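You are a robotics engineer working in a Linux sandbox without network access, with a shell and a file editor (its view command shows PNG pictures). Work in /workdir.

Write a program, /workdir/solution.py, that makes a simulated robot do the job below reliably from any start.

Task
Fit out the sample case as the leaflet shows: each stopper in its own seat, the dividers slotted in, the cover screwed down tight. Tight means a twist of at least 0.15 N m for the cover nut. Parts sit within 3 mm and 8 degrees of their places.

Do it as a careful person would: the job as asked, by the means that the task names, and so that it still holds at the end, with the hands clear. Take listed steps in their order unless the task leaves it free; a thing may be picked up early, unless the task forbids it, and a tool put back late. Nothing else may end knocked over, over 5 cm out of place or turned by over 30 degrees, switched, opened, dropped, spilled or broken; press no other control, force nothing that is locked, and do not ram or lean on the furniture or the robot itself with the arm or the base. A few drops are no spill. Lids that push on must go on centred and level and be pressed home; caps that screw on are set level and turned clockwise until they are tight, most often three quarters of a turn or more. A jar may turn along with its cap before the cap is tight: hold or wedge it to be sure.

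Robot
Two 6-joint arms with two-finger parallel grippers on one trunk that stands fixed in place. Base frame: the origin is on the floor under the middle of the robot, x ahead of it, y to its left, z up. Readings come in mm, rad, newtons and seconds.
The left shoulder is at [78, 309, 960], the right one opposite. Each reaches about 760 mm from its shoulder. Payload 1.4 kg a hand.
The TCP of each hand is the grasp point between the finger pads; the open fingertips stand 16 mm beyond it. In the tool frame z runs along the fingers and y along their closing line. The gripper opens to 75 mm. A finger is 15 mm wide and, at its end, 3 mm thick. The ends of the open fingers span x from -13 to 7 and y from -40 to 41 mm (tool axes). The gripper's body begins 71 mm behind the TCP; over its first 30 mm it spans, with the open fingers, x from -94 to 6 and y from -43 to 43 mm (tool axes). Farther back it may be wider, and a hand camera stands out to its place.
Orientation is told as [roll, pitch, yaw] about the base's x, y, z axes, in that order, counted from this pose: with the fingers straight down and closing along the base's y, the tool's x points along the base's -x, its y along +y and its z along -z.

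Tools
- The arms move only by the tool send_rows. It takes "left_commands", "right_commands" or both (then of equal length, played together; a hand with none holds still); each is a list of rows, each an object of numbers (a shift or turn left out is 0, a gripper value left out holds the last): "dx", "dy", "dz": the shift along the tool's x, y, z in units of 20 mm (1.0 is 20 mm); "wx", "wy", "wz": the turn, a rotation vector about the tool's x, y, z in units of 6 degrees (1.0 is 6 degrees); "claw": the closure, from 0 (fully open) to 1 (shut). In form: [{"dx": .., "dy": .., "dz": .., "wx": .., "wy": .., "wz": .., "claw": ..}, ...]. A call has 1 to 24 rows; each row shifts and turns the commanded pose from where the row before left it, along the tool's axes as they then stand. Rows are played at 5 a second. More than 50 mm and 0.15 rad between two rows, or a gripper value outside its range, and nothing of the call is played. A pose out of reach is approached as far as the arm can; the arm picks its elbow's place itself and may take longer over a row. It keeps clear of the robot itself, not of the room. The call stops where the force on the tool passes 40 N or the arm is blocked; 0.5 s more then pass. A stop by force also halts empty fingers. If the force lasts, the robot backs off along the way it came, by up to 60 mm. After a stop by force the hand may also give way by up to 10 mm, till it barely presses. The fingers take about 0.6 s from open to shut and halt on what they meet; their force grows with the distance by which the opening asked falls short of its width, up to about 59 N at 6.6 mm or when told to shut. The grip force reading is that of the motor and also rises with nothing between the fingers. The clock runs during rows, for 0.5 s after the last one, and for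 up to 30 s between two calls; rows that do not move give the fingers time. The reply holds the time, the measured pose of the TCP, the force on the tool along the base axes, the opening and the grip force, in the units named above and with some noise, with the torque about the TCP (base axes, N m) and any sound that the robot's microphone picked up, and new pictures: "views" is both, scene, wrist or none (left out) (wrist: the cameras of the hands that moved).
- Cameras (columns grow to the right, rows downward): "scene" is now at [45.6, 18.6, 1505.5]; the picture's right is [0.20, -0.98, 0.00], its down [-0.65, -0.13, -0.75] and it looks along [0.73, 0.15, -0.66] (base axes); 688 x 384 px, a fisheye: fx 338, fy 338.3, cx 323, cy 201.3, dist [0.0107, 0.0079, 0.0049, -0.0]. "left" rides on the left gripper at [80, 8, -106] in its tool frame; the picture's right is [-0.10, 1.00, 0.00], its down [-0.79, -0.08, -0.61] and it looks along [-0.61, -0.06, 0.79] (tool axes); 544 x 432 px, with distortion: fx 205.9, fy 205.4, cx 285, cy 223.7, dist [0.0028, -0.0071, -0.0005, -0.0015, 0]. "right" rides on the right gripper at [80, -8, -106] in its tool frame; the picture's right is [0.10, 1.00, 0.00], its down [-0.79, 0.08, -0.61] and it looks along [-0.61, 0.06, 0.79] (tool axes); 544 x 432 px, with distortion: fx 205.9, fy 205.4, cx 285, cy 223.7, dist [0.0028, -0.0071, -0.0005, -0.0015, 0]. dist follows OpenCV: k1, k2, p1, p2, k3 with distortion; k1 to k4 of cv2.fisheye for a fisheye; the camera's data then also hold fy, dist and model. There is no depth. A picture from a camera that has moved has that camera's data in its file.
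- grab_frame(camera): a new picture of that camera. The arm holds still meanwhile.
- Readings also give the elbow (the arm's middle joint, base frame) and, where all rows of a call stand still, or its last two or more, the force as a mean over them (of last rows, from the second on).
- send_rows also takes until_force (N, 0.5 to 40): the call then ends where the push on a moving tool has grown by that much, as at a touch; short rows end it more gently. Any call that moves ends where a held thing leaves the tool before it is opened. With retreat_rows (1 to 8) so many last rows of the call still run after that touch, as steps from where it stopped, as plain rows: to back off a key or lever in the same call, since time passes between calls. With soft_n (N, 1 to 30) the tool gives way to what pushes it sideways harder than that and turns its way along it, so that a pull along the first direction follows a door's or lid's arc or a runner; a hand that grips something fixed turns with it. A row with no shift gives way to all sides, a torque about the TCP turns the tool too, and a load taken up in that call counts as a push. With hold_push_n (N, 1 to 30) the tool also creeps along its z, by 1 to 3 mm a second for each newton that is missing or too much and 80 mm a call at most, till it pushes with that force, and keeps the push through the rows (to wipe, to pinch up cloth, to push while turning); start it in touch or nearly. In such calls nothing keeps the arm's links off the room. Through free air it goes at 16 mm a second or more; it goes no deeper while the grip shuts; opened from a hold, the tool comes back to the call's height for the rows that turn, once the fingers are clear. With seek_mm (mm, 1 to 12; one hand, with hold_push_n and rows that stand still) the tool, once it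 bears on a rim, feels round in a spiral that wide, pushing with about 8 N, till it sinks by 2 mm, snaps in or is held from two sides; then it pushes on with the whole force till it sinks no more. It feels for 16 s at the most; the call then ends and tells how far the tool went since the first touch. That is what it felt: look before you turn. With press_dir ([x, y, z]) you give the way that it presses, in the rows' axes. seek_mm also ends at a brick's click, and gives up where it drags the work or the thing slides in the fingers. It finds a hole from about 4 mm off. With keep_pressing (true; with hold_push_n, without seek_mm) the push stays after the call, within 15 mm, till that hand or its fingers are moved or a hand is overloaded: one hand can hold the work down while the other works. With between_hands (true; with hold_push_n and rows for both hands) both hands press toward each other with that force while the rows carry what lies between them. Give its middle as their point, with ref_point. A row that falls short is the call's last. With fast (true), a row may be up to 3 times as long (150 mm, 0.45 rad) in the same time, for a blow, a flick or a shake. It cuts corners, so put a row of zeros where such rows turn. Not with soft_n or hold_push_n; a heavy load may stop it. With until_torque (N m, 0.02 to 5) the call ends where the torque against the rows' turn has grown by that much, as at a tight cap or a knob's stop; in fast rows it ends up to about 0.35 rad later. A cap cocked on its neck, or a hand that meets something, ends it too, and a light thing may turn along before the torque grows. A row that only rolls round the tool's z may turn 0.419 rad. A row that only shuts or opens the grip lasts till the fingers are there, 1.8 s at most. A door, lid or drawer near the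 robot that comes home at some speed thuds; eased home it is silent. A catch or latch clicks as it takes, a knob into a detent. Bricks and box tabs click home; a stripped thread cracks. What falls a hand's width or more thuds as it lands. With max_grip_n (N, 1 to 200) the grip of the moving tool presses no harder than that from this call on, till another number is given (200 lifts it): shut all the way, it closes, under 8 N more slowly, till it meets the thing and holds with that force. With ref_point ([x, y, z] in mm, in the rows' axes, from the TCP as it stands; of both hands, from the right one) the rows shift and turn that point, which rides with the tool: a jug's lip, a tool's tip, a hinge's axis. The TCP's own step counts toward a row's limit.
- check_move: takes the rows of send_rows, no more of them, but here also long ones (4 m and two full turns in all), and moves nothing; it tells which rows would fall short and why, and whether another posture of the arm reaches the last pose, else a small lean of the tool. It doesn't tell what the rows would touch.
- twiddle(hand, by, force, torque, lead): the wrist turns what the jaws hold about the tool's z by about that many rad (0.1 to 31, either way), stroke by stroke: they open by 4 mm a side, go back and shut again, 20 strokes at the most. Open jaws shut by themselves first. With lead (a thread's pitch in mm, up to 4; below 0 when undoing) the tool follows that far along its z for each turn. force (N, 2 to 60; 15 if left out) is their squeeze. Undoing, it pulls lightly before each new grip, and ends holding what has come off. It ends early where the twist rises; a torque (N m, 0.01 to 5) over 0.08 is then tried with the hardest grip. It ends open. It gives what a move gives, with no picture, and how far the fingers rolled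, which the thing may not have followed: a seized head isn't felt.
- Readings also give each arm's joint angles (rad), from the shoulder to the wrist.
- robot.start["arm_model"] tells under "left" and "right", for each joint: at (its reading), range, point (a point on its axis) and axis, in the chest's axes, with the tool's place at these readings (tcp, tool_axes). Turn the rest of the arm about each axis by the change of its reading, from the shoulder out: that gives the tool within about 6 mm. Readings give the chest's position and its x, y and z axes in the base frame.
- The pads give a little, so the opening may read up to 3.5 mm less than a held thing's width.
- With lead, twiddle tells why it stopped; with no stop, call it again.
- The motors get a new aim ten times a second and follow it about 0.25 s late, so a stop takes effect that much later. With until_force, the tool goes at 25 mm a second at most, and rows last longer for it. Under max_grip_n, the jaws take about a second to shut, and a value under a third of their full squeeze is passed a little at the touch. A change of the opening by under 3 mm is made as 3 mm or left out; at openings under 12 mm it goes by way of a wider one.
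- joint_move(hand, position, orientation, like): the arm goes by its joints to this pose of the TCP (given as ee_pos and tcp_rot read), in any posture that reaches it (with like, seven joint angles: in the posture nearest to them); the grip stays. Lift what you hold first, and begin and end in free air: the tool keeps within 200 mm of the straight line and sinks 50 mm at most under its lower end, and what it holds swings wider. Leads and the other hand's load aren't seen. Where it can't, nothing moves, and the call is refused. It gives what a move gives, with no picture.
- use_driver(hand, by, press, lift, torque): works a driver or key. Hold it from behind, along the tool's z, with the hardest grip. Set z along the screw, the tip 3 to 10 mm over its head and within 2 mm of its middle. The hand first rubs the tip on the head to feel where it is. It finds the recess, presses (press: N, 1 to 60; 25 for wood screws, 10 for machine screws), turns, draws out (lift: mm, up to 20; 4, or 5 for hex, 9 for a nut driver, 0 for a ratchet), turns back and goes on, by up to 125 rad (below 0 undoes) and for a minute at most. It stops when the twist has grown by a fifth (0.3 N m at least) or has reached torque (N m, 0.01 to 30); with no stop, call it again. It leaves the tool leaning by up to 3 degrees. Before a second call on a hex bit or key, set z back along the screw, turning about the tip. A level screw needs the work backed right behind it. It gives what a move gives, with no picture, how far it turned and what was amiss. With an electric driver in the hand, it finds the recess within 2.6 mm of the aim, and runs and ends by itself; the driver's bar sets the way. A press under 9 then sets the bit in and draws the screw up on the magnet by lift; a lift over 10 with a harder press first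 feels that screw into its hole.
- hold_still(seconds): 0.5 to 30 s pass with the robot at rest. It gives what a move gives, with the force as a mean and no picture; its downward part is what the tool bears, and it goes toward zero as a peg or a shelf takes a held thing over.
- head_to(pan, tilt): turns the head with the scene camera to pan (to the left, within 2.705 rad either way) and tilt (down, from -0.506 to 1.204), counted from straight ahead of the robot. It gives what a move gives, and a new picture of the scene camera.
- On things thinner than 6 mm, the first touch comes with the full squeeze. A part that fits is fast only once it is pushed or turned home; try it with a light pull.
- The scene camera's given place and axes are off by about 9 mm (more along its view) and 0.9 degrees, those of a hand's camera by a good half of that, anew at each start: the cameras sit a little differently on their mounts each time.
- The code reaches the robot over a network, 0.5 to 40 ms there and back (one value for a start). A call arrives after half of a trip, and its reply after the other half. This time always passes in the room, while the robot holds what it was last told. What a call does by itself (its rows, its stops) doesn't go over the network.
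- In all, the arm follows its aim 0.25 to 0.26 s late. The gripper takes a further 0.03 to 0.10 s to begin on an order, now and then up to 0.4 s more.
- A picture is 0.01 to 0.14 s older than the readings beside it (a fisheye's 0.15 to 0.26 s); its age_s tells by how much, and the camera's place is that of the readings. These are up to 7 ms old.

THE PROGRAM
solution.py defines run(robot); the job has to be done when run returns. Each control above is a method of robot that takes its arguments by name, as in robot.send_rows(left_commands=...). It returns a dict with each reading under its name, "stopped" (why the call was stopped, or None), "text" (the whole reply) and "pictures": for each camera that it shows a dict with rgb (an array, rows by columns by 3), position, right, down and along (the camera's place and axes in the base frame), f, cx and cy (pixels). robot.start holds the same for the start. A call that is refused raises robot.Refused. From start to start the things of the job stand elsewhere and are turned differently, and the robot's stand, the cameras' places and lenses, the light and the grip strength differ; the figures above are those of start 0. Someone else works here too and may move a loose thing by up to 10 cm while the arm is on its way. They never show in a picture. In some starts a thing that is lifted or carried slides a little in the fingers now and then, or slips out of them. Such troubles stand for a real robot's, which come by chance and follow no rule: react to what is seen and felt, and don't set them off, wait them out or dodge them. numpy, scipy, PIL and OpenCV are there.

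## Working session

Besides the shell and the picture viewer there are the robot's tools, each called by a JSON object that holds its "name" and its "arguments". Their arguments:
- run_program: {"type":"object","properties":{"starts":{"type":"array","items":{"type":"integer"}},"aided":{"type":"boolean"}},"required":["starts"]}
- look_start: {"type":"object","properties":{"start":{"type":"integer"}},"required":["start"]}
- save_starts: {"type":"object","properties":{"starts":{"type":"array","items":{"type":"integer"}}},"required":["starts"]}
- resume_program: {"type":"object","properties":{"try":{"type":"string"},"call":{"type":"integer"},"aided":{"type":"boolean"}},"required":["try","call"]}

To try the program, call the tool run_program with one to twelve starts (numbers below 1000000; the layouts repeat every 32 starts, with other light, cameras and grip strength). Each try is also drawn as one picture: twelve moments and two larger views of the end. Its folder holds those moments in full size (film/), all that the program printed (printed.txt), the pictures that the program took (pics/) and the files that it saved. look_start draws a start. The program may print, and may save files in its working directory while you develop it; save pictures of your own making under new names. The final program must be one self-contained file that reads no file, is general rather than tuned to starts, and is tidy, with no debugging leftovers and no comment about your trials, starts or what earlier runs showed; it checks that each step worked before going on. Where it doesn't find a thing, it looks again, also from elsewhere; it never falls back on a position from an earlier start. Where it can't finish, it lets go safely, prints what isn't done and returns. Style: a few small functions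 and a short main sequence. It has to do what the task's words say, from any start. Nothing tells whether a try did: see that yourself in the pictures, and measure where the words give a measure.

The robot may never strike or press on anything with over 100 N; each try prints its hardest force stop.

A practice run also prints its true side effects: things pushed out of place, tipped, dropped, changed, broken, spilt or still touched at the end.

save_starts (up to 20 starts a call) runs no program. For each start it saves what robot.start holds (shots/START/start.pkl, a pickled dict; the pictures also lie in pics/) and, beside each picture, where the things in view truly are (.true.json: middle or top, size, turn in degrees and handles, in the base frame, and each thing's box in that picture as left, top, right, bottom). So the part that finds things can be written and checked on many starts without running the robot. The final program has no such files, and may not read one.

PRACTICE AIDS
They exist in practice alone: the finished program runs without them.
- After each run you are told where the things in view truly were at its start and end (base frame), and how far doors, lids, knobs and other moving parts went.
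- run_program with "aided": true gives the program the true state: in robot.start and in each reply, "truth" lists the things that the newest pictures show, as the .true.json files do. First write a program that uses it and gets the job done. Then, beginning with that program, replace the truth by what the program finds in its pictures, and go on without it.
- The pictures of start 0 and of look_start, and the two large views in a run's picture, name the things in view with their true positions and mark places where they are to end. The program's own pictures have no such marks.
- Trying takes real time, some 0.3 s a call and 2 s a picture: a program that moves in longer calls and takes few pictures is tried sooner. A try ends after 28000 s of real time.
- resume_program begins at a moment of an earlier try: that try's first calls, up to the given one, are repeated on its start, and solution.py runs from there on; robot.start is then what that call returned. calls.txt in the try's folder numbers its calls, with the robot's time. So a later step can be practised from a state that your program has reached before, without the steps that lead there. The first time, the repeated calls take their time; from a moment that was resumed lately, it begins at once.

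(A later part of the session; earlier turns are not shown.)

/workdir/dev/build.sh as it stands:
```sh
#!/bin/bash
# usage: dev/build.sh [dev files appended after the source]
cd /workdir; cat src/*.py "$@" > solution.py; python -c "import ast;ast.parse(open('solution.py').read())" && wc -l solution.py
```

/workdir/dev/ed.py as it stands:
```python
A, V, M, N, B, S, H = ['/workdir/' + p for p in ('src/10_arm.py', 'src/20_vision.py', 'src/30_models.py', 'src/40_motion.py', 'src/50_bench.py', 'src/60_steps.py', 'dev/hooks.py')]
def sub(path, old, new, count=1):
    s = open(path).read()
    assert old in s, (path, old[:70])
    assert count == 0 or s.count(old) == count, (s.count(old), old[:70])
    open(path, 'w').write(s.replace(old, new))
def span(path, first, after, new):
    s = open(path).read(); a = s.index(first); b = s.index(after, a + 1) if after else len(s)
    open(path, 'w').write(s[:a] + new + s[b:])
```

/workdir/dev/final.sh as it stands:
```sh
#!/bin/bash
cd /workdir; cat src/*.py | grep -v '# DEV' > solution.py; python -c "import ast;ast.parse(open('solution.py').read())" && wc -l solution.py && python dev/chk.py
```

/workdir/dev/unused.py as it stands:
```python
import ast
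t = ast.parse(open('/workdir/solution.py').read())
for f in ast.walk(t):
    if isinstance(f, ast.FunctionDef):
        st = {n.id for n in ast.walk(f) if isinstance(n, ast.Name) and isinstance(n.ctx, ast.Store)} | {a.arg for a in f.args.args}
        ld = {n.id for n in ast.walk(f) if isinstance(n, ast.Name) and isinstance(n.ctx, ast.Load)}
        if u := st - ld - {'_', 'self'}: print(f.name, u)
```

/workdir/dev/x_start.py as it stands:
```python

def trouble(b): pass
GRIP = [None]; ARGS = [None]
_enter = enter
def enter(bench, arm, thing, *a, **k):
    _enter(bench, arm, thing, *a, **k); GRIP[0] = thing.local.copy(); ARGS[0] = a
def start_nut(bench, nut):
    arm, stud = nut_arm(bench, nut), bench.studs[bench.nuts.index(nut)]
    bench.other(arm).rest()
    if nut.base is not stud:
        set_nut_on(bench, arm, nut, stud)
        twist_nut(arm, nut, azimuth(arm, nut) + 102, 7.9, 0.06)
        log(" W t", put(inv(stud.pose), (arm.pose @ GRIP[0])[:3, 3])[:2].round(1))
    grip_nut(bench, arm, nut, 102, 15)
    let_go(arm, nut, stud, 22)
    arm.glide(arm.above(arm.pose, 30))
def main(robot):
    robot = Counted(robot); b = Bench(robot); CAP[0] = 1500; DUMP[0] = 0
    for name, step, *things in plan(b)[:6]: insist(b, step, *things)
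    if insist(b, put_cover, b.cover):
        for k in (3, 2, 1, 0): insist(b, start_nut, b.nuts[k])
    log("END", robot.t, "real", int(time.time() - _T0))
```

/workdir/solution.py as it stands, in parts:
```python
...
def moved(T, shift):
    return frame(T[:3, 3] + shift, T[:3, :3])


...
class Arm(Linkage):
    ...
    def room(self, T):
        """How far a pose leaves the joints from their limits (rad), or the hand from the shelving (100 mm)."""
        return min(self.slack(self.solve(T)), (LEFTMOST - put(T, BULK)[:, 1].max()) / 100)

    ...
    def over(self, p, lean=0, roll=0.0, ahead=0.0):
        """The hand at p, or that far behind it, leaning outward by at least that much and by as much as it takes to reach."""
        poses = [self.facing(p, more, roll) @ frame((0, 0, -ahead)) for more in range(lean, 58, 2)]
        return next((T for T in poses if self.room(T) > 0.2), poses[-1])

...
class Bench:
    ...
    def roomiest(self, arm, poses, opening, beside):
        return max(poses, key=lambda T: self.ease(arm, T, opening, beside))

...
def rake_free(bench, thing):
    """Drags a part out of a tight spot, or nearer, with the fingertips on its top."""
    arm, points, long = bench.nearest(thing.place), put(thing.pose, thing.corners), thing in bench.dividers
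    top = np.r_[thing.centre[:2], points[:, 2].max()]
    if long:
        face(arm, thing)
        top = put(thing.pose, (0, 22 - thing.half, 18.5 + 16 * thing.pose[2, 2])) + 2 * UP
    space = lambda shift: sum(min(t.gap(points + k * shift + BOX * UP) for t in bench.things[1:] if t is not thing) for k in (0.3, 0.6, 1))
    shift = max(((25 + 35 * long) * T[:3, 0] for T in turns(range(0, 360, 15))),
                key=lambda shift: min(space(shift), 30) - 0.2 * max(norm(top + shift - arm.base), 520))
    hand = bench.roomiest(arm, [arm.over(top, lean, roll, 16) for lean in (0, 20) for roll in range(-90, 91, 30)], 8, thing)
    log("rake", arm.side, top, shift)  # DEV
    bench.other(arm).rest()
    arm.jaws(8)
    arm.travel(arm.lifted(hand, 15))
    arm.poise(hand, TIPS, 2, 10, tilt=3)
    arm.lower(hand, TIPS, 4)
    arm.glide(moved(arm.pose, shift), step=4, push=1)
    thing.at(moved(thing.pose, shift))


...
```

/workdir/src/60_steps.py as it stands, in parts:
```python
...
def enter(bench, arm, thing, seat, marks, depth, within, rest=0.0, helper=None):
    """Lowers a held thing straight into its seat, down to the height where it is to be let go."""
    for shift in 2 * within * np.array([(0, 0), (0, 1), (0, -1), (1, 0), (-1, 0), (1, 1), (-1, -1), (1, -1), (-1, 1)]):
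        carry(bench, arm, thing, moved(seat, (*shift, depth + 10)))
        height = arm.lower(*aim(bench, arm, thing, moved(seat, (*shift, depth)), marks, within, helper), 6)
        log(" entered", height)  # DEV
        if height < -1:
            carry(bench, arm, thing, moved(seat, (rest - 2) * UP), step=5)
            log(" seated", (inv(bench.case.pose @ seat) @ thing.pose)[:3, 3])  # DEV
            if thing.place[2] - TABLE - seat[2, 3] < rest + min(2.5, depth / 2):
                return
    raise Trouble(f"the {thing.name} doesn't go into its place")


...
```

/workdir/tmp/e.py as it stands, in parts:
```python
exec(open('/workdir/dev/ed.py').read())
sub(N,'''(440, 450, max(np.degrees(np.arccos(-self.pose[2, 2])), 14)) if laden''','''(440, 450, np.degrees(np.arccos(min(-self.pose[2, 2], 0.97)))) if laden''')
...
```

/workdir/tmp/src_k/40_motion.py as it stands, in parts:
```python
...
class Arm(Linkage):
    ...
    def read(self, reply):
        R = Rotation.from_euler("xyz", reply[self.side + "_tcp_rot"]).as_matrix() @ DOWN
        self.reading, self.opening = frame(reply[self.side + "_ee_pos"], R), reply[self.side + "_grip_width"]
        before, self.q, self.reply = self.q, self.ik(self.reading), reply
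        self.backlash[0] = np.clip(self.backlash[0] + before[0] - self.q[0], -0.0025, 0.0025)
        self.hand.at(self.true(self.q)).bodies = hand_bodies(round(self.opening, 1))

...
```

```bash
cd /workdir; grep -n "enter(" src/60_steps.py | cut -c1-170; for d in runs/049* runs/05[3-9]* runs/06*; do awk '/STEP put_cover/{p=1;next} /STEP/{p=0} p&&/entered/{printf "%.0f ",$2} p&&/seated/{gsub(/[\[\]]/,""); printf "s%.1f ",$4}' $d/log.txt; echo -n "| "; done; sed -n 376,472p src/60_steps.py
```

```text
199:def enter(bench, arm, thing, seat, marks, depth, within, rest=0.0, helper=None):
419:        enter(bench, arm, stopper, seat, [(x, 0, 0) for x in (-20, 20)], BOX, 0.8, max(BOX - stopper.hold, 0))
797:    enter(bench, arm, cover, cover.seat, [(x, y, 0) for x, y in STUDS], STUD_TOP - WALL, 1.3, helper=helper)
831:    enter(bench, arm, nut, seat, [(0, 0, 0)], 4, 0.7)
-11 s1.0 | -11 s2.4 | -10 s1.5 | -9 s1.2 | -10 s1.1 | -9 s1.5 | -10 s0.7 | -9 s2.2 | -10 s1.8 | -9 s1.8 | -9 s0.0 | -9 s2.5 1 2 2 -11 s1.6 | -7 s0.7 | -2 s-0.2 | -10 s1.1 | | -9 s0.9 | -11 s0.4 | -10 s0.7 | -10 s0.0 | -10 s-0.2 | 3 2 -10 s1.6 | -8 s0.9 | -10 s1.6 | -12 s0.8 | 1 1 -10 s1.8 | -9 s2.9 2 1 2 -11 s1.9 | | -9 s2.3 | | | -11 s0.8 | -9 s1.2 | | 3 3 -10 s2.5 | -10 s2.3 | | | -11 s0.3 | -9 s1.6 | 3 3 -9 s3.1 2 -8 s2.0 | -10 s1.1 | -11 s-1.3 | -8 s0.9 | -10 s2.8 2 -10 s1.7 | -11 s0.8 | -12 s-1.0 | 3 3 -10 s2.7 2 -5 s8.5 1 2 1 1 -8 s2.8 3 -6 s2.5 | -9 s0.2 | -10 s0.5 | -9 s0.4 | -12 s-0.8 | -10 s0.7 | def stopper_grip(bench, stopper):
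    """An arm and a hand pose that leave room both where the stopper is and at its seat, or None."""
    sides = range(-80, 81, 20) if stopper.round else [0, 180]
    here, options = stopper.pose @ flat(0, 0, 0, -stopper.yaw * stopper.round), []
    for arm, lean in product(bench.arms, range(4, 37, 4)):
        grips = [tips_at((0, 0, stopper.hold), side, lean) for side in sides]
        pick, place = (np.array([bench.ease(arm, T @ G, stopper.width + spare, stopper) for G in grips]) - 0.01 * np.abs(sides)
                       for T, spare in ((here, 14), (bench.case.pose @ moved(stopper.seat, 3 * UP), 8)))
        options.append((pick.max() + place.max() - 0.12 * lean, arm, here @ grips[pick.argmax()]))
    worth, arm, hand = max(options, key=lambda option: option[0])
    log(stopper.name, arm.side, worth, hand[:3, 2], arm.reply["t"])  # DEV
    return (arm, hand) if worth > -20 and bench.gap(hand, stopper.width + 14, stopper) > 0.5 else None


def edge_into_ring(bench, arm, stopper, seat):
    """Sets the stopper's edge into the ring, draws it against the ring's wall and lays it level."""
    radius = stopper.corners[:, 0].max()
    toes, tip = [put(flat(0, 0, 0, yaw), (radius, 0, 0)) for yaw in range(0, 360, 30)], 0.32 * radius
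    hand = lambda toe: bench.case.pose @ seat @ tipped(toe, 0, 0, tip) @ inv(stopper.local)
    toe = max(toes, key=lambda toe: bench.ease(arm, hand(toe), stopper.width, stopper) + 0.05 * (hand(toe) @ arm.eye)[2, 3])
    for _ in range(4):
        carry(bench, arm, stopper, seat @ tipped(toe, RING + 10, -2.5, tip))
        arm.lower(*aim(bench, arm, stopper, seat @ tipped(toe, RING, -2.5, tip), [toe], 1.0), 4)
        carry(bench, arm, stopper, seat @ tipped(toe, 0, 3, tip), step=1.5, push=1)
        log(" drawn", (inv(bench.case.pose @ seat) @ stopper.pose)[:3, 3], heights(stopper, [toe]))  # DEV
        for aside in (0, 3, -3):
            carry(bench, arm, stopper, seat @ frame(np.cross(UP, toe) * aside / radius) @ tipped(toe, -2, 2, 0), step=5, push=1)
            log(" level", (inv(bench.case.pose @ seat) @ stopper.pose)[:3, 3])  # DEV
            if heights(stopper, [(0, 0, 0)])[0] < 1.5:
                return arm.press(3, stopper.place)
    raise Trouble(f"the {stopper.name} doesn't go into its ring")


def seat_stopper(bench, stopper):
    take_small(bench, stopper, stopper_grip, 10, 14)
    arm = bench.holder(stopper)
    seats = [stopper.seat @ T for T in turns(range(0, 360, 10 if stopper.round else 180))]
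    hand = lambda seat: bench.case.pose @ seat @ inv(stopper.local)
    seat = max(seats, key=lambda T: bench.ease(arm, hand(T), stopper.width + 8, stopper) - 0.01 * abs(heading(-hand(T)[:3, 0])))
    bring(bench, arm, stopper, moved(seat, 45 * UP))
    if stopper.round:
        edge_into_ring(bench, arm, stopper, seat)
    else:
        enter(bench, arm, stopper, seat, [(x, 0, 0) for x in (-20, 20)], BOX, 0.8, max(BOX - stopper.hold, 0))
    let_go(arm, stopper, bench.case, 8)
    arm.glide(arm.above(arm.pose, 25), step=5)
    return arm


def off_seat(bench, stopper):
    return put(inv(bench.case.pose @ stopper.seat), stopper.centre) - stopper.middle


def in_seat(bench, stopper, within):
    log(" off seat", off_seat(bench, stopper), askew(stopper, stopper.pose))  # DEV
    return norm(off_seat(bench, stopper)) < within and askew(stopper, stopper.pose) < 5.5


def inspect(bench, arm, stopper):
    """Looks at a stopper in its seat from two sides, so that a slant shows."""
    bench.other(arm).rest()
    arm.jaws(40)
    views = []
    for roll in sorted((-70, 70), key=lambda roll: roll * arm.q[5]):
        arm.travel(arm.over(stopper.on(bench.case, stopper.seat).place + 85 * UP, 5, roll), TABLE + 85)
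        views.append(arm.view())
    bench.observe(arm, bench.case, view=views[1])
    bench.align(views[0], None, {}, bench.group(bench.case), spread(2, 0.4), widths=[1], good=FAIR)
    for _ in range(2):
        if not bench.align(Views(views), None, {stopper: spread(1, 6 - 6 * stopper.spin)}, sway=STEADY, widths=[1]):
            raise Trouble(f"the {stopper.name} isn't in its seat")
    log(" inspected", stopper.match, stopper.seen, askew(stopper, stopper.pose))  # DEV


def put_stopper(bench, stopper, within=2.1):
    """Seats a stopper, unless it sits already, and looks whether it does. One that jams in its ring is pressed home."""
    arm = bench.right if in_seat(bench, stopper, within) else seat_stopper(bench, stopper)
    if stopper.astray:      # it has just been seen in its seat from three sides
        stopper.on(bench.case).astray = False
    else:
        inspect(bench, arm, stopper)
    for force in (14, 20, 23):
        if stopper.round and (askew(stopper, stopper.pose) > 3.5 or off_seat(bench, stopper)[2] > 1.3):
            arm, top = bench.nearest(stopper.place), np.r_[stopper.centre[:2], TABLE + FLOOR + stopper.corners[:, 2].max()]
            press_on(bench, arm, stopper, arm.over(top, ahead=16), force)
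            inspect(bench, arm, stopper)
    if not in_seat(bench, stopper, within):
        raise Trouble(f"the {stopper.name} doesn't sit right")


def check_stopper(bench, stopper):
    put_stopper(bench, stopper, 2.9)


# ---------------------------------------------------------------- the dividers
# A divider can only be gripped squarely if its plane passes near the shoulder, so its rack is turned for that.
# Its heel is the end at the hand, its toe the other one.
```

```bash
cd /workdir; python - <<'E'
exec(open('dev/ed.py').read())
sub(S,'rest + min(2.5, depth / 2)','rest + max(2, depth / 3)')
E
dev/build.sh dev/hooks.py dev/x_start.py
```

```text
2270 solution.py
```

{"name": "run_program", "arguments": {"starts": [29,11,39,57,33,37], "aided": true}}

```text
start 29: the program ran to its end; ended at 951 s after 699 calls; force stops 0; side effects: none; picture: runs/063_start29/film.png
truly, at the start (base frame, mm): sample case middle [587.0, -11.0, 770.0], turned -90.0 degrees; long wine cork middle [459.0, -409.0, 760.0], turned -84.0 degrees; natural wine cork middle [444.0, -257.0, 760.0], turned -84.0 degrees; fat sparkling cork middle [464.0, -460.0, 763.0], turned -84.0 degrees; dark granule cork middle [449.0, -307.0, 759.0], turned -84.0 degrees; short wine cork middle [454.0, -358.0, 759.0], turned -84.0 degrees; plastic-top stopper middle [526.0, -351.0, 764.0], turned -84.0 degrees; wood-top stopper middle [536.0, -453.0, 765.0], turned -84.0 degrees; jar bung middle [516.0, -250.0, 760.0], turned -84.0 degrees; metal-top stopper middle [521.0, -300.0, 764.0], turned -84.0 degrees; tapered flask cork middle [531.0, -402.0, 764.0], turned -84.0 degrees; long divider middle [750.0, -16.0, 766.0], turned -85.0 degrees; short divider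 middle [644.0, -293.0, 766.0], turned -90.0 degrees; short divider middle [680.0, -293.0, 766.0], turned -90.0 degrees; short divider middle [716.0, -293.0, 766.0], turned -90.0 degrees; short divider middle [752.0, -293.0, 766.0], turned -90.0 degrees
truly, at the end (base frame, mm): sample case middle [441.0, -7.0, 770.0], turned -89.0 degrees; long wine cork middle [459.0, -409.0, 760.0], turned -84.0 degrees; natural wine cork middle [444.0, -257.0, 760.0], turned -84.0 degrees; fat sparkling cork middle [464.0, -460.0, 763.0], turned -84.0 degrees; dark granule cork middle [449.0, -307.0, 759.0], turned -84.0 degrees; short wine cork middle [454.0, -358.0, 759.0], turned -84.0 degrees; plastic-top stopper middle [526.0, -351.0, 764.0], turned -84.0 degrees; wood-top stopper middle [536.0, -453.0, 765.0], turned -84.0 degrees; jar bung middle [516.0, -250.0, 760.0], turned -84.0 degrees; metal-top stopper middle [521.0, -300.0, 764.0], turned -84.0 degrees; tapered flask cork middle [531.0, -402.0, 764.0], turned -84.0 degrees; long divider middle [750.0, -16.0, 766.0], turned -85.0 degrees; short divider middle [644.0, -293.0, 766.0], turned -90.0 degrees; short divider middle [680.0, -293.0, 766.0], turned -90.0 degrees; short divider middle [716.0, -293.0, 766.0], turned -90.0 degrees; short divider middle [752.0, -293.0, 766.0], turned -90.0 degrees
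Trouble: the right arm was stopped: stopped in row 7 (right hand): the held thing left the tool; the commanded pose is now the measured one.
The cover nut has fallen out of the fingers.
Trouble: the left arm was stopped: stopped in row 15 (left hand): the held thing left the tool; the commanded pose is now the measured one.
The cover nut has fallen out of the fingers.

start 11: the program ran to its end; ended at 675 s after 508 calls; force stops 0; side effects: none; picture: runs/063_start11/film.png
truly, at the start (base frame, mm): sample case middle [597.0, -14.0, 770.0], turned -92.0 degrees; long wine cork middle [463.0, -380.0, 760.0], turned -94.0 degrees; natural wine cork middle [473.0, -227.0, 760.0], turned -94.0 degrees; fat sparkling cork middle [460.0, -431.0, 763.0], turned -94.0 degrees; dark granule cork middle [470.0, -278.0, 759.0], turned -94.0 degrees; short wine cork middle [467.0, -329.0, 759.0], turned -94.0 degrees; plastic-top stopper middle [539.0, -333.0, 764.0], turned -94.0 degrees; wood-top stopper middle [532.0, -435.0, 765.0], turned -94.0 degrees; jar bung middle [545.0, -232.0, 760.0], turned -94.0 degrees; metal-top stopper middle [542.0, -283.0, 764.0], turned -94.0 degrees; tapered flask cork middle [535.0, -384.0, 764.0], turned -94.0 degrees; long divider middle [740.0, 32.0, 766.0], turned -88.0 degrees; short divider middle [638.0, -309.0, 766.0], turned -116.0 degrees; short divider middle [670.0, -325.0, 766.0], turned -116.0 degrees; short divider middle [702.0, -341.0, 766.0], turned -116.0 degrees; short divider middle [735.0, -356.0, 766.0], turned -116.0 degrees
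truly, at the end (base frame, mm): sample case middle [428.0, 6.0, 770.0], turned -90.0 degrees; long wine cork middle [463.0, -380.0, 760.0], turned -94.0 degrees; natural wine cork middle [473.0, -227.0, 760.0], turned -94.0 degrees; fat sparkling cork middle [460.0, -431.0, 763.0], turned -94.0 degrees; dark granule cork middle [470.0, -278.0, 759.0], turned -94.0 degrees; short wine cork middle [467.0, -329.0, 759.0], turned -94.0 degrees; plastic-top stopper middle [539.0, -333.0, 764.0], turned -94.0 degrees; wood-top stopper middle [532.0, -435.0, 765.0], turned -94.0 degrees; jar bung middle [545.0, -232.0, 760.0], turned -94.0 degrees; metal-top stopper middle [542.0, -283.0, 764.0], turned -94.0 degrees; tapered flask cork middle [535.0, -384.0, 764.0], turned -94.0 degrees; long divider middle [740.0, 32.0, 766.0], turned -88.0 degrees; short divider middle [638.0, -309.0, 766.0], turned -116.0 degrees; short divider middle [670.0, -325.0, 766.0], turned -116.0 degrees; short divider middle [702.0, -341.0, 766.0], turned -116.0 degrees; short divider middle [735.0, -356.0, 766.0], turned -116.0 degrees
Trouble: the left arm was stopped: stopped in row 7 (left hand): the held thing left the tool; the commanded pose is now the measured one.
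The cover nut has fallen out of the fingers.

start 39: the program ran to its end; ended at 617 s after 466 calls; force stops 0; side effects: none; picture: runs/063_start39/film.png
truly, at the start (base frame, mm): sample case middle [566.0, 14.0, 770.0], turned -93.0 degrees; long wine cork middle [477.0, -414.0, 760.0], turned -99.0 degrees; natural wine cork middle [501.0, -263.0, 760.0], turned -99.0 degrees; fat sparkling cork middle [470.0, -465.0, 763.0], turned -99.0 degrees; dark granule cork middle [493.0, -313.0, 759.0], turned -99.0 degrees; short wine cork middle [485.0, -364.0, 759.0], turned -99.0 degrees; plastic-top stopper middle [556.0, -375.0, 764.0], turned -99.0 degrees; wood-top stopper middle [541.0, -476.0, 765.0], turned -99.0 degrees; jar bung middle [572.0, -274.0, 760.0], turned -99.0 degrees; metal-top stopper middle [564.0, -324.0, 764.0], turned -99.0 degrees; tapered flask cork middle [549.0, -425.0, 764.0], turned -99.0 degrees; long divider middle [723.0, 39.0, 766.0], turned -96.0 degrees; short divider middle [709.0, -335.0, 766.0], turned -72.0 degrees; short divider middle [743.0, -324.0, 766.0], turned -72.0 degrees; short divider middle [778.0, -313.0, 766.0], turned -72.0 degrees; short divider middle [812.0, -301.0, 766.0], turned -72.0 degrees
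truly, at the end (base frame, mm): sample case middle [439.0, -5.0, 770.0], turned -91.0 degrees; long wine cork middle [477.0, -414.0, 760.0], turned -99.0 degrees; natural wine cork middle [501.0, -263.0, 760.0], turned -99.0 degrees; fat sparkling cork middle [470.0, -465.0, 763.0], turned -99.0 degrees; dark granule cork middle [493.0, -313.0, 759.0], turned -99.0 degrees; short wine cork middle [485.0, -364.0, 759.0], turned -99.0 degrees; plastic-top stopper middle [556.0, -375.0, 764.0], turned -99.0 degrees; wood-top stopper middle [541.0, -476.0, 765.0], turned -99.0 degrees; jar bung middle [572.0, -274.0, 760.0], turned -99.0 degrees; metal-top stopper middle [564.0, -324.0, 764.0], turned -99.0 degrees; tapered flask cork middle [549.0, -425.0, 764.0], turned -99.0 degrees; long divider middle [723.0, 39.0, 766.0], turned -96.0 degrees; short divider middle [709.0, -335.0, 766.0], turned -72.0 degrees; short divider middle [743.0, -324.0, 766.0], turned -72.0 degrees; short divider middle [778.0, -313.0, 766.0], turned -72.0 degrees; short divider middle [812.0, -301.0, 766.0], turned -72.0 degrees

start 57: the program ran to its end; ended at 707 s after 530 calls; force stops 0; side effects: none; picture: runs/063_start57/film.png
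truly, at the start (base frame, mm): sample case middle [594.0, -5.0, 770.0], turned -84.0 degrees; long wine cork middle [446.0, -413.0, 760.0], turned -98.0 degrees; natural wine cork middle [466.0, -262.0, 760.0], turned -98.0 degrees; fat sparkling cork middle [439.0, -464.0, 763.0], turned -98.0 degrees; dark granule cork middle [460.0, -312.0, 759.0], turned -98.0 degrees; short wine cork middle [453.0, -363.0, 759.0], turned -98.0 degrees; plastic-top stopper middle [524.0, -372.0, 764.0], turned -98.0 degrees; wood-top stopper middle [511.0, -473.0, 765.0], turned -98.0 degrees; jar bung middle [538.0, -271.0, 760.0], turned -98.0 degrees; metal-top stopper middle [531.0, -322.0, 764.0], turned -98.0 degrees; tapered flask cork middle [517.0, -423.0, 764.0], turned -98.0 degrees; long divider middle [748.0, 0.0, 766.0], turned -94.0 degrees; short divider middle [657.0, -272.0, 766.0], turned -80.0 degrees; short divider middle [693.0, -266.0, 766.0], turned -80.0 degrees; short divider middle [728.0, -260.0, 766.0], turned -80.0 degrees; short divider middle [764.0, -254.0, 766.0], turned -80.0 degrees
truly, at the end (base frame, mm): sample case middle [422.0, 7.0, 770.0], turned -91.0 degrees; long wine cork middle [446.0, -413.0, 760.0], turned -98.0 degrees; natural wine cork middle [466.0, -262.0, 760.0], turned -98.0 degrees; fat sparkling cork middle [439.0, -464.0, 763.0], turned -98.0 degrees; dark granule cork middle [460.0, -312.0, 759.0], turned -98.0 degrees; short wine cork middle [453.0, -363.0, 759.0], turned -98.0 degrees; plastic-top stopper middle [524.0, -372.0, 764.0], turned -98.0 degrees; wood-top stopper middle [511.0, -473.0, 765.0], turned -98.0 degrees; jar bung middle [538.0, -271.0, 760.0], turned -98.0 degrees; metal-top stopper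 middle [531.0, -322.0, 764.0], turned -98.0 degrees; tapered flask cork middle [517.0, -423.0, 764.0], turned -98.0 degrees; long divider middle [748.0, 0.0, 766.0], turned -94.0 degrees; short divider middle [657.0, -272.0, 766.0], turned -80.0 degrees; short divider middle [693.0, -266.0, 766.0], turned -80.0 degrees; short divider middle [728.0, -260.0, 766.0], turned -80.0 degrees; short divider middle [764.0, -254.0, 766.0], turned -80.0 degrees
Trouble: the left arm was stopped: stopped in row 19 (left hand): the held thing left the tool; the commanded pose is now the measured one.
The cover nut has fallen out of the fingers.
Trouble: the left arm was stopped: stopped in row 6 (left hand): the held thing left the tool; the commanded pose is now the measured one.
The cover nut has fallen out of the fingers.

start 33: the program ran to its end; ended at 590 s after 442 calls; force stops 0; side effects: none; picture: runs/063_start33/film.png
truly, at the start (base frame, mm): sample case middle [584.0, -11.0, 770.0], turned -97.0 degrees; long wine cork middle [466.0, -424.0, 760.0], turned -80.0 degrees; natural wine cork middle [440.0, -273.0, 760.0], turned -80.0 degrees; fat sparkling cork middle [475.0, -474.0, 763.0], turned -80.0 degrees; dark granule cork middle [448.0, -324.0, 759.0], turned -80.0 degrees; short wine cork middle [457.0, -374.0, 759.0], turned -80.0 degrees; plastic-top stopper middle [528.0, -361.0, 764.0], turned -80.0 degrees; wood-top stopper middle [546.0, -462.0, 765.0], turned -80.0 degrees; jar bung middle [510.0, -261.0, 760.0], turned -80.0 degrees; metal-top stopper middle [519.0, -311.0, 764.0], turned -80.0 degrees; tapered flask cork middle [537.0, -412.0, 764.0], turned -80.0 degrees; long divider middle [739.0, 5.0, 766.0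], turned -88.0 degrees; short divider middle [653.0, -319.0, 766.0], turned -66.0 degrees; short divider middle [686.0, -305.0, 766.0], turned -66.0 degrees; short divider middle [719.0, -290.0, 766.0], turned -66.0 degrees; short divider middle [751.0, -275.0, 766.0], turned -66.0 degrees
truly, at the end (base frame, mm): sample case middle [436.0, -13.0, 770.0], turned -90.0 degrees; long wine cork middle [466.0, -424.0, 760.0], turned -80.0 degrees; natural wine cork middle [440.0, -273.0, 760.0], turned -80.0 degrees; fat sparkling cork middle [475.0, -474.0, 763.0], turned -80.0 degrees; dark granule cork middle [448.0, -324.0, 759.0], turned -80.0 degrees; short wine cork middle [457.0, -374.0, 759.0], turned -80.0 degrees; plastic-top stopper middle [528.0, -361.0, 764.0], turned -80.0 degrees; wood-top stopper middle [546.0, -462.0, 765.0], turned -80.0 degrees; jar bung middle [510.0, -261.0, 760.0], turned -80.0 degrees; metal-top stopper middle [519.0, -311.0, 764.0], turned -80.0 degrees; tapered flask cork middle [537.0, -412.0, 764.0], turned -80.0 degrees; long divider middle [739.0, 5.0, 766.0], turned -88.0 degrees; short divider middle [653.0, -319.0, 766.0], turned -66.0 degrees; short divider middle [686.0, -305.0, 766.0], turned -66.0 degrees; short divider middle [719.0, -290.0, 766.0], turned -66.0 degrees; short divider middle [751.0, -275.0, 766.0], turned -66.0 degrees

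start 37: the program ran to its end; ended at 734 s after 562 calls; force stops 0; side effects: none; picture: runs/063_start37/film.png
truly, at the start (base frame, mm): sample case middle [601.0, 17.0, 770.0], turned -88.0 degrees; long wine cork middle [480.0, -358.0, 760.0], turned -94.0 degrees; natural wine cork middle [491.0, -206.0, 760.0], turned -94.0 degrees; fat sparkling cork middle [476.0, -409.0, 763.0], turned -94.0 degrees; dark granule cork middle [487.0, -257.0, 759.0], turned -94.0 degrees; short wine cork middle [484.0, -308.0, 759.0], turned -94.0 degrees; plastic-top stopper middle [555.0, -313.0, 764.0], turned -94.0 degrees; wood-top stopper middle [548.0, -415.0, 765.0], turned -94.0 degrees; jar bung middle [563.0, -211.0, 760.0], turned -94.0 degrees; metal-top stopper middle [559.0, -262.0, 764.0], turned -94.0 degrees; tapered flask cork middle [552.0, -364.0, 764.0], turned -94.0 degrees; long divider middle [740.0, 25.0, 766.0], turned -98.0 degrees; short divider middle [670.0, -311.0, 766.0], turned -57.0 degrees; short divider middle [701.0, -291.0, 766.0], turned -57.0 degrees; short divider middle [731.0, -272.0, 766.0], turned -57.0 degrees; short divider middle [761.0, -252.0, 766.0], turned -57.0 degrees
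truly, at the end (base frame, mm): sample case middle [427.0, 7.0, 770.0], turned -86.0 degrees; long wine cork middle [480.0, -358.0, 760.0], turned -94.0 degrees; natural wine cork middle [491.0, -206.0, 760.0], turned -94.0 degrees; fat sparkling cork middle [476.0, -409.0, 763.0], turned -94.0 degrees; dark granule cork middle [487.0, -257.0, 759.0], turned -94.0 degrees; short wine cork middle [484.0, -308.0, 759.0], turned -94.0 degrees; plastic-top stopper middle [555.0, -313.0, 764.0], turned -94.0 degrees; wood-top stopper middle [548.0, -415.0, 765.0], turned -94.0 degrees; jar bung middle [563.0, -211.0, 760.0], turned -94.0 degrees; metal-top stopper middle [559.0, -262.0, 764.0], turned -94.0 degrees; tapered flask cork middle [552.0, -364.0, 764.0], turned -94.0 degrees; long divider middle [740.0, 25.0, 766.0], turned -98.0 degrees; short divider middle [670.0, -311.0, 766.0], turned -57.0 degrees; short divider middle [701.0, -291.0, 766.0], turned -57.0 degrees; short divider middle [731.0, -272.0, 766.0], turned -57.0 degrees; short divider middle [761.0, -252.0, 766.0], turned -57.0 degrees
Trouble: the right arm was stopped: stopped in row 6 (right hand): the held thing left the tool; the commanded pose is now the measured one.
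The cover nut has fallen out of the fingers.
```

```bash
cd /workdir; for s in 29 11 39 57 33 37; do echo -n "$s: "; awk '/STEP start_nut/{p=1; printf " |"} p&&/W felt/{printf " f%.1f",$3} p&&/entered/{printf " e%.1f",$2} p&&/seated/{gsub(/[\[\]]/,""); printf " s%.1f",$4} p&&/W level/{gsub(/[\[\]]/,""); printf " v%.1f",$5} p&&/W t /{gsub(/[\[\]]/,""); printf " t%.1f",sqrt($3*$3+$4*$4)} p&&/TROUBLE/{printf " T"}' runs/063_start$s/log.txt; echo; done; for s in 29 11 57 37; do grep -B7 "HEARD.*left the" runs/063_start$s/log.txt | grep -E "gripped|HEARD|pulled|fit" | cut -c1-48 | sed 's/  */ /g' | tr '\n' '|'; echo; done
```

```text
29:  | f-1.8 e-4.5 s0.3 v-2.9 t0.6 | T f-4.3 e-4.1 s0.9 v-2.2 t1.9 | f-1.7 e-4.1 s0.7 v-3.0 t0.9 | T f-1.1 e-3.7 s1.1 v-2.1 t1.3
11:  | f-2.5 e-4.6 s0.4 v-3.0 t1.3 | f-3.3 e-4.2 s1.1 v-2.7 t1.7 | f0.8 e-4.3 s0.2 v-3.2 t1.1 | f-0.3 e-2.8 s0.2 v-3.3 t1.6
39:  | f-1.3 e-3.5 s0.6 v-3.0 t1.1 | f-1.8 e-3.8 s0.3 v-3.3 t1.0 | f-2.6 e-4.0 s1.2 v-2.1 t1.9 | f-2.9 e-4.3 s1.1 v-2.5 t1.9
57:  | f0.3 e-3.5 s0.6 v-3.1 t0.8 | f-1.2 e-3.9 s0.8 v-2.8 t1.3 | f0.7 e-5.1 s-0.8 v-4.1 t0.2 | f-1.4 e-4.4 s-0.1 v-3.7 t1.6
33:  | f-0.2 e-3.7 s1.0 v-2.6 t0.3 | f-0.4 e-3.6 s1.1 v-2.6 t0.8 | f-0.4 e-4.5 s0.5 v-2.7 t0.3 | f-3.3 e-4.6 s-0.3 v-3.5 t1.5
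37:  | T f-1.3 e-3.9 s0.4 v-3.2 t0.5 | f-2.9 e-4.1 s1.2 v-2.4 t0.5 | f-0.5 e-3.4 s0.6 v-2.7 t1.5 | f0.5 e-4.3 s-0.4 v-4.2 t3.6
 [092] fit cover nut 0.90 n=42| gripped 24.10 [-0.71 0.59 0.37]| [093] fit cover nut 0.93 n=34| HEARD 396.00 stopped in row 7 (right hand): th| [195] fit cover nut 0.85 n=41| gripped 24.50 [0.67 1.28 1.21]| [196] fit cover nut 0.86 n=29| HEARD 712.50 stopped in row 15 (left hand): th|
 [061] fit cover nut 0.86 n=42| gripped 24.80 [-0.66 0.01 0.07]| [062] fit cover nut 0.82 n=34| HEARD 129.30 stopped in row 7 (left hand): the|
 [056] fit cover nut 0.91 n=42| gripped 24.60 [0.97 0.59 0.09]| [057] fit cover nut 0.78 n=33| HEARD 134.20 stopped in row 19 (left hand): th| [077] fit cover nut 0.90 n=37| gripped 24.20 [0.55 0.69 0.67]| [078] fit cover nut 0.87 n=30| HEARD 179.30 stopped in row 6 (left hand): the|
 [102] fit cover nut 0.86 n=43| gripped 24.30 [ 1.07 -0.27 0.79]| [103] fit cover nut 0.94 n=29| HEARD 439.00 stopped in row 6 (right hand): th|
```

```bash
cd /workdir; python - <<'E'
exec(open('dev/ed.py').read())
sub(S,'''    hand = bench.roomiest(arm, [arm.over(top, lean, roll, 16) for lean in (0, 20) for roll in range(-90, 91, 30)], 8, thing)
''','''    hands = [arm.over(top, lean, roll, 16) for lean in (0, 20, 40) for roll in range(-90, 91, 30)]
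    hand = bench.roomiest(arm, [T for T in hands if arm.room(moved(T, shift)) > 0] or hands, 8, thing)
''')
E
dev/build.sh dev/hooks.py dev/full.py; export OMP_NUM_THREADS=1; (timeout 550 python dev/odd.py 5 stopper 20 14 2>&1 | tail -3 | cut -c1-250; timeout 400 python dev/fake.py 2 $(seq 0 2 31) 2>&1 | tr '\n' ' ' | cut -c1-500) & timeout 550 python dev/fake.py 2 $(seq 1 2 31) 2>&1 | tr '\n' ' ' | cut -c1-500; wait; dev/final.sh; python dev/unused.py; grep -nE "log\(|DEV|open\(|print\(|import " solution.py | cut -c1-150
```

```text
2253 solution.py
 rest 8 12.0 0 again [np.float64(-99.5), np.float64(13.1)] [array([518., 478.])]
14 ok wood-top  4 0.23 (506,124,8 a90) (533,135,0 a90) (553,152,0 a90) (450,420,0 a90) (518,482,0 a0)
mean 4.0 [0 0 0 0 1]
0  2  4  6  8  10  12  14  16  18  20  22  24  26  28  30  
1  3  5  7  9  11  13  15  17  19  21  23  25  27  29  31  
2089 solution.py
unused: ['run']
unused methods: []
1:from contextlib import suppress
2:from functools import cache, partial
3:from itertools import accumulate, product, takewhile
5:import cv2
6:import numpy as np
7:from scipy.ndimage import gaussian_filter1d
8:from scipy.optimize import least_squares
9:from scipy.spatial import ConvexHull
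10:from scipy.spatial.transform import Rotation
133:    return np.log(np.asarray(rgb, np.float32) + 10) @ np.float32([[0.12, 0.8, 0.3], [0.12, -0.8, 0.3], [0.12, 0, -0.6]])
2027:            print(f"The {thing.name} has fallen out of the fingers.")
2052:            print(f"Trouble: {why}.")
2089:    print("Not done: " + "; ".join(name for name, *_ in undone) if undone else "The case is fitted out and its cover is screwed down.")
```

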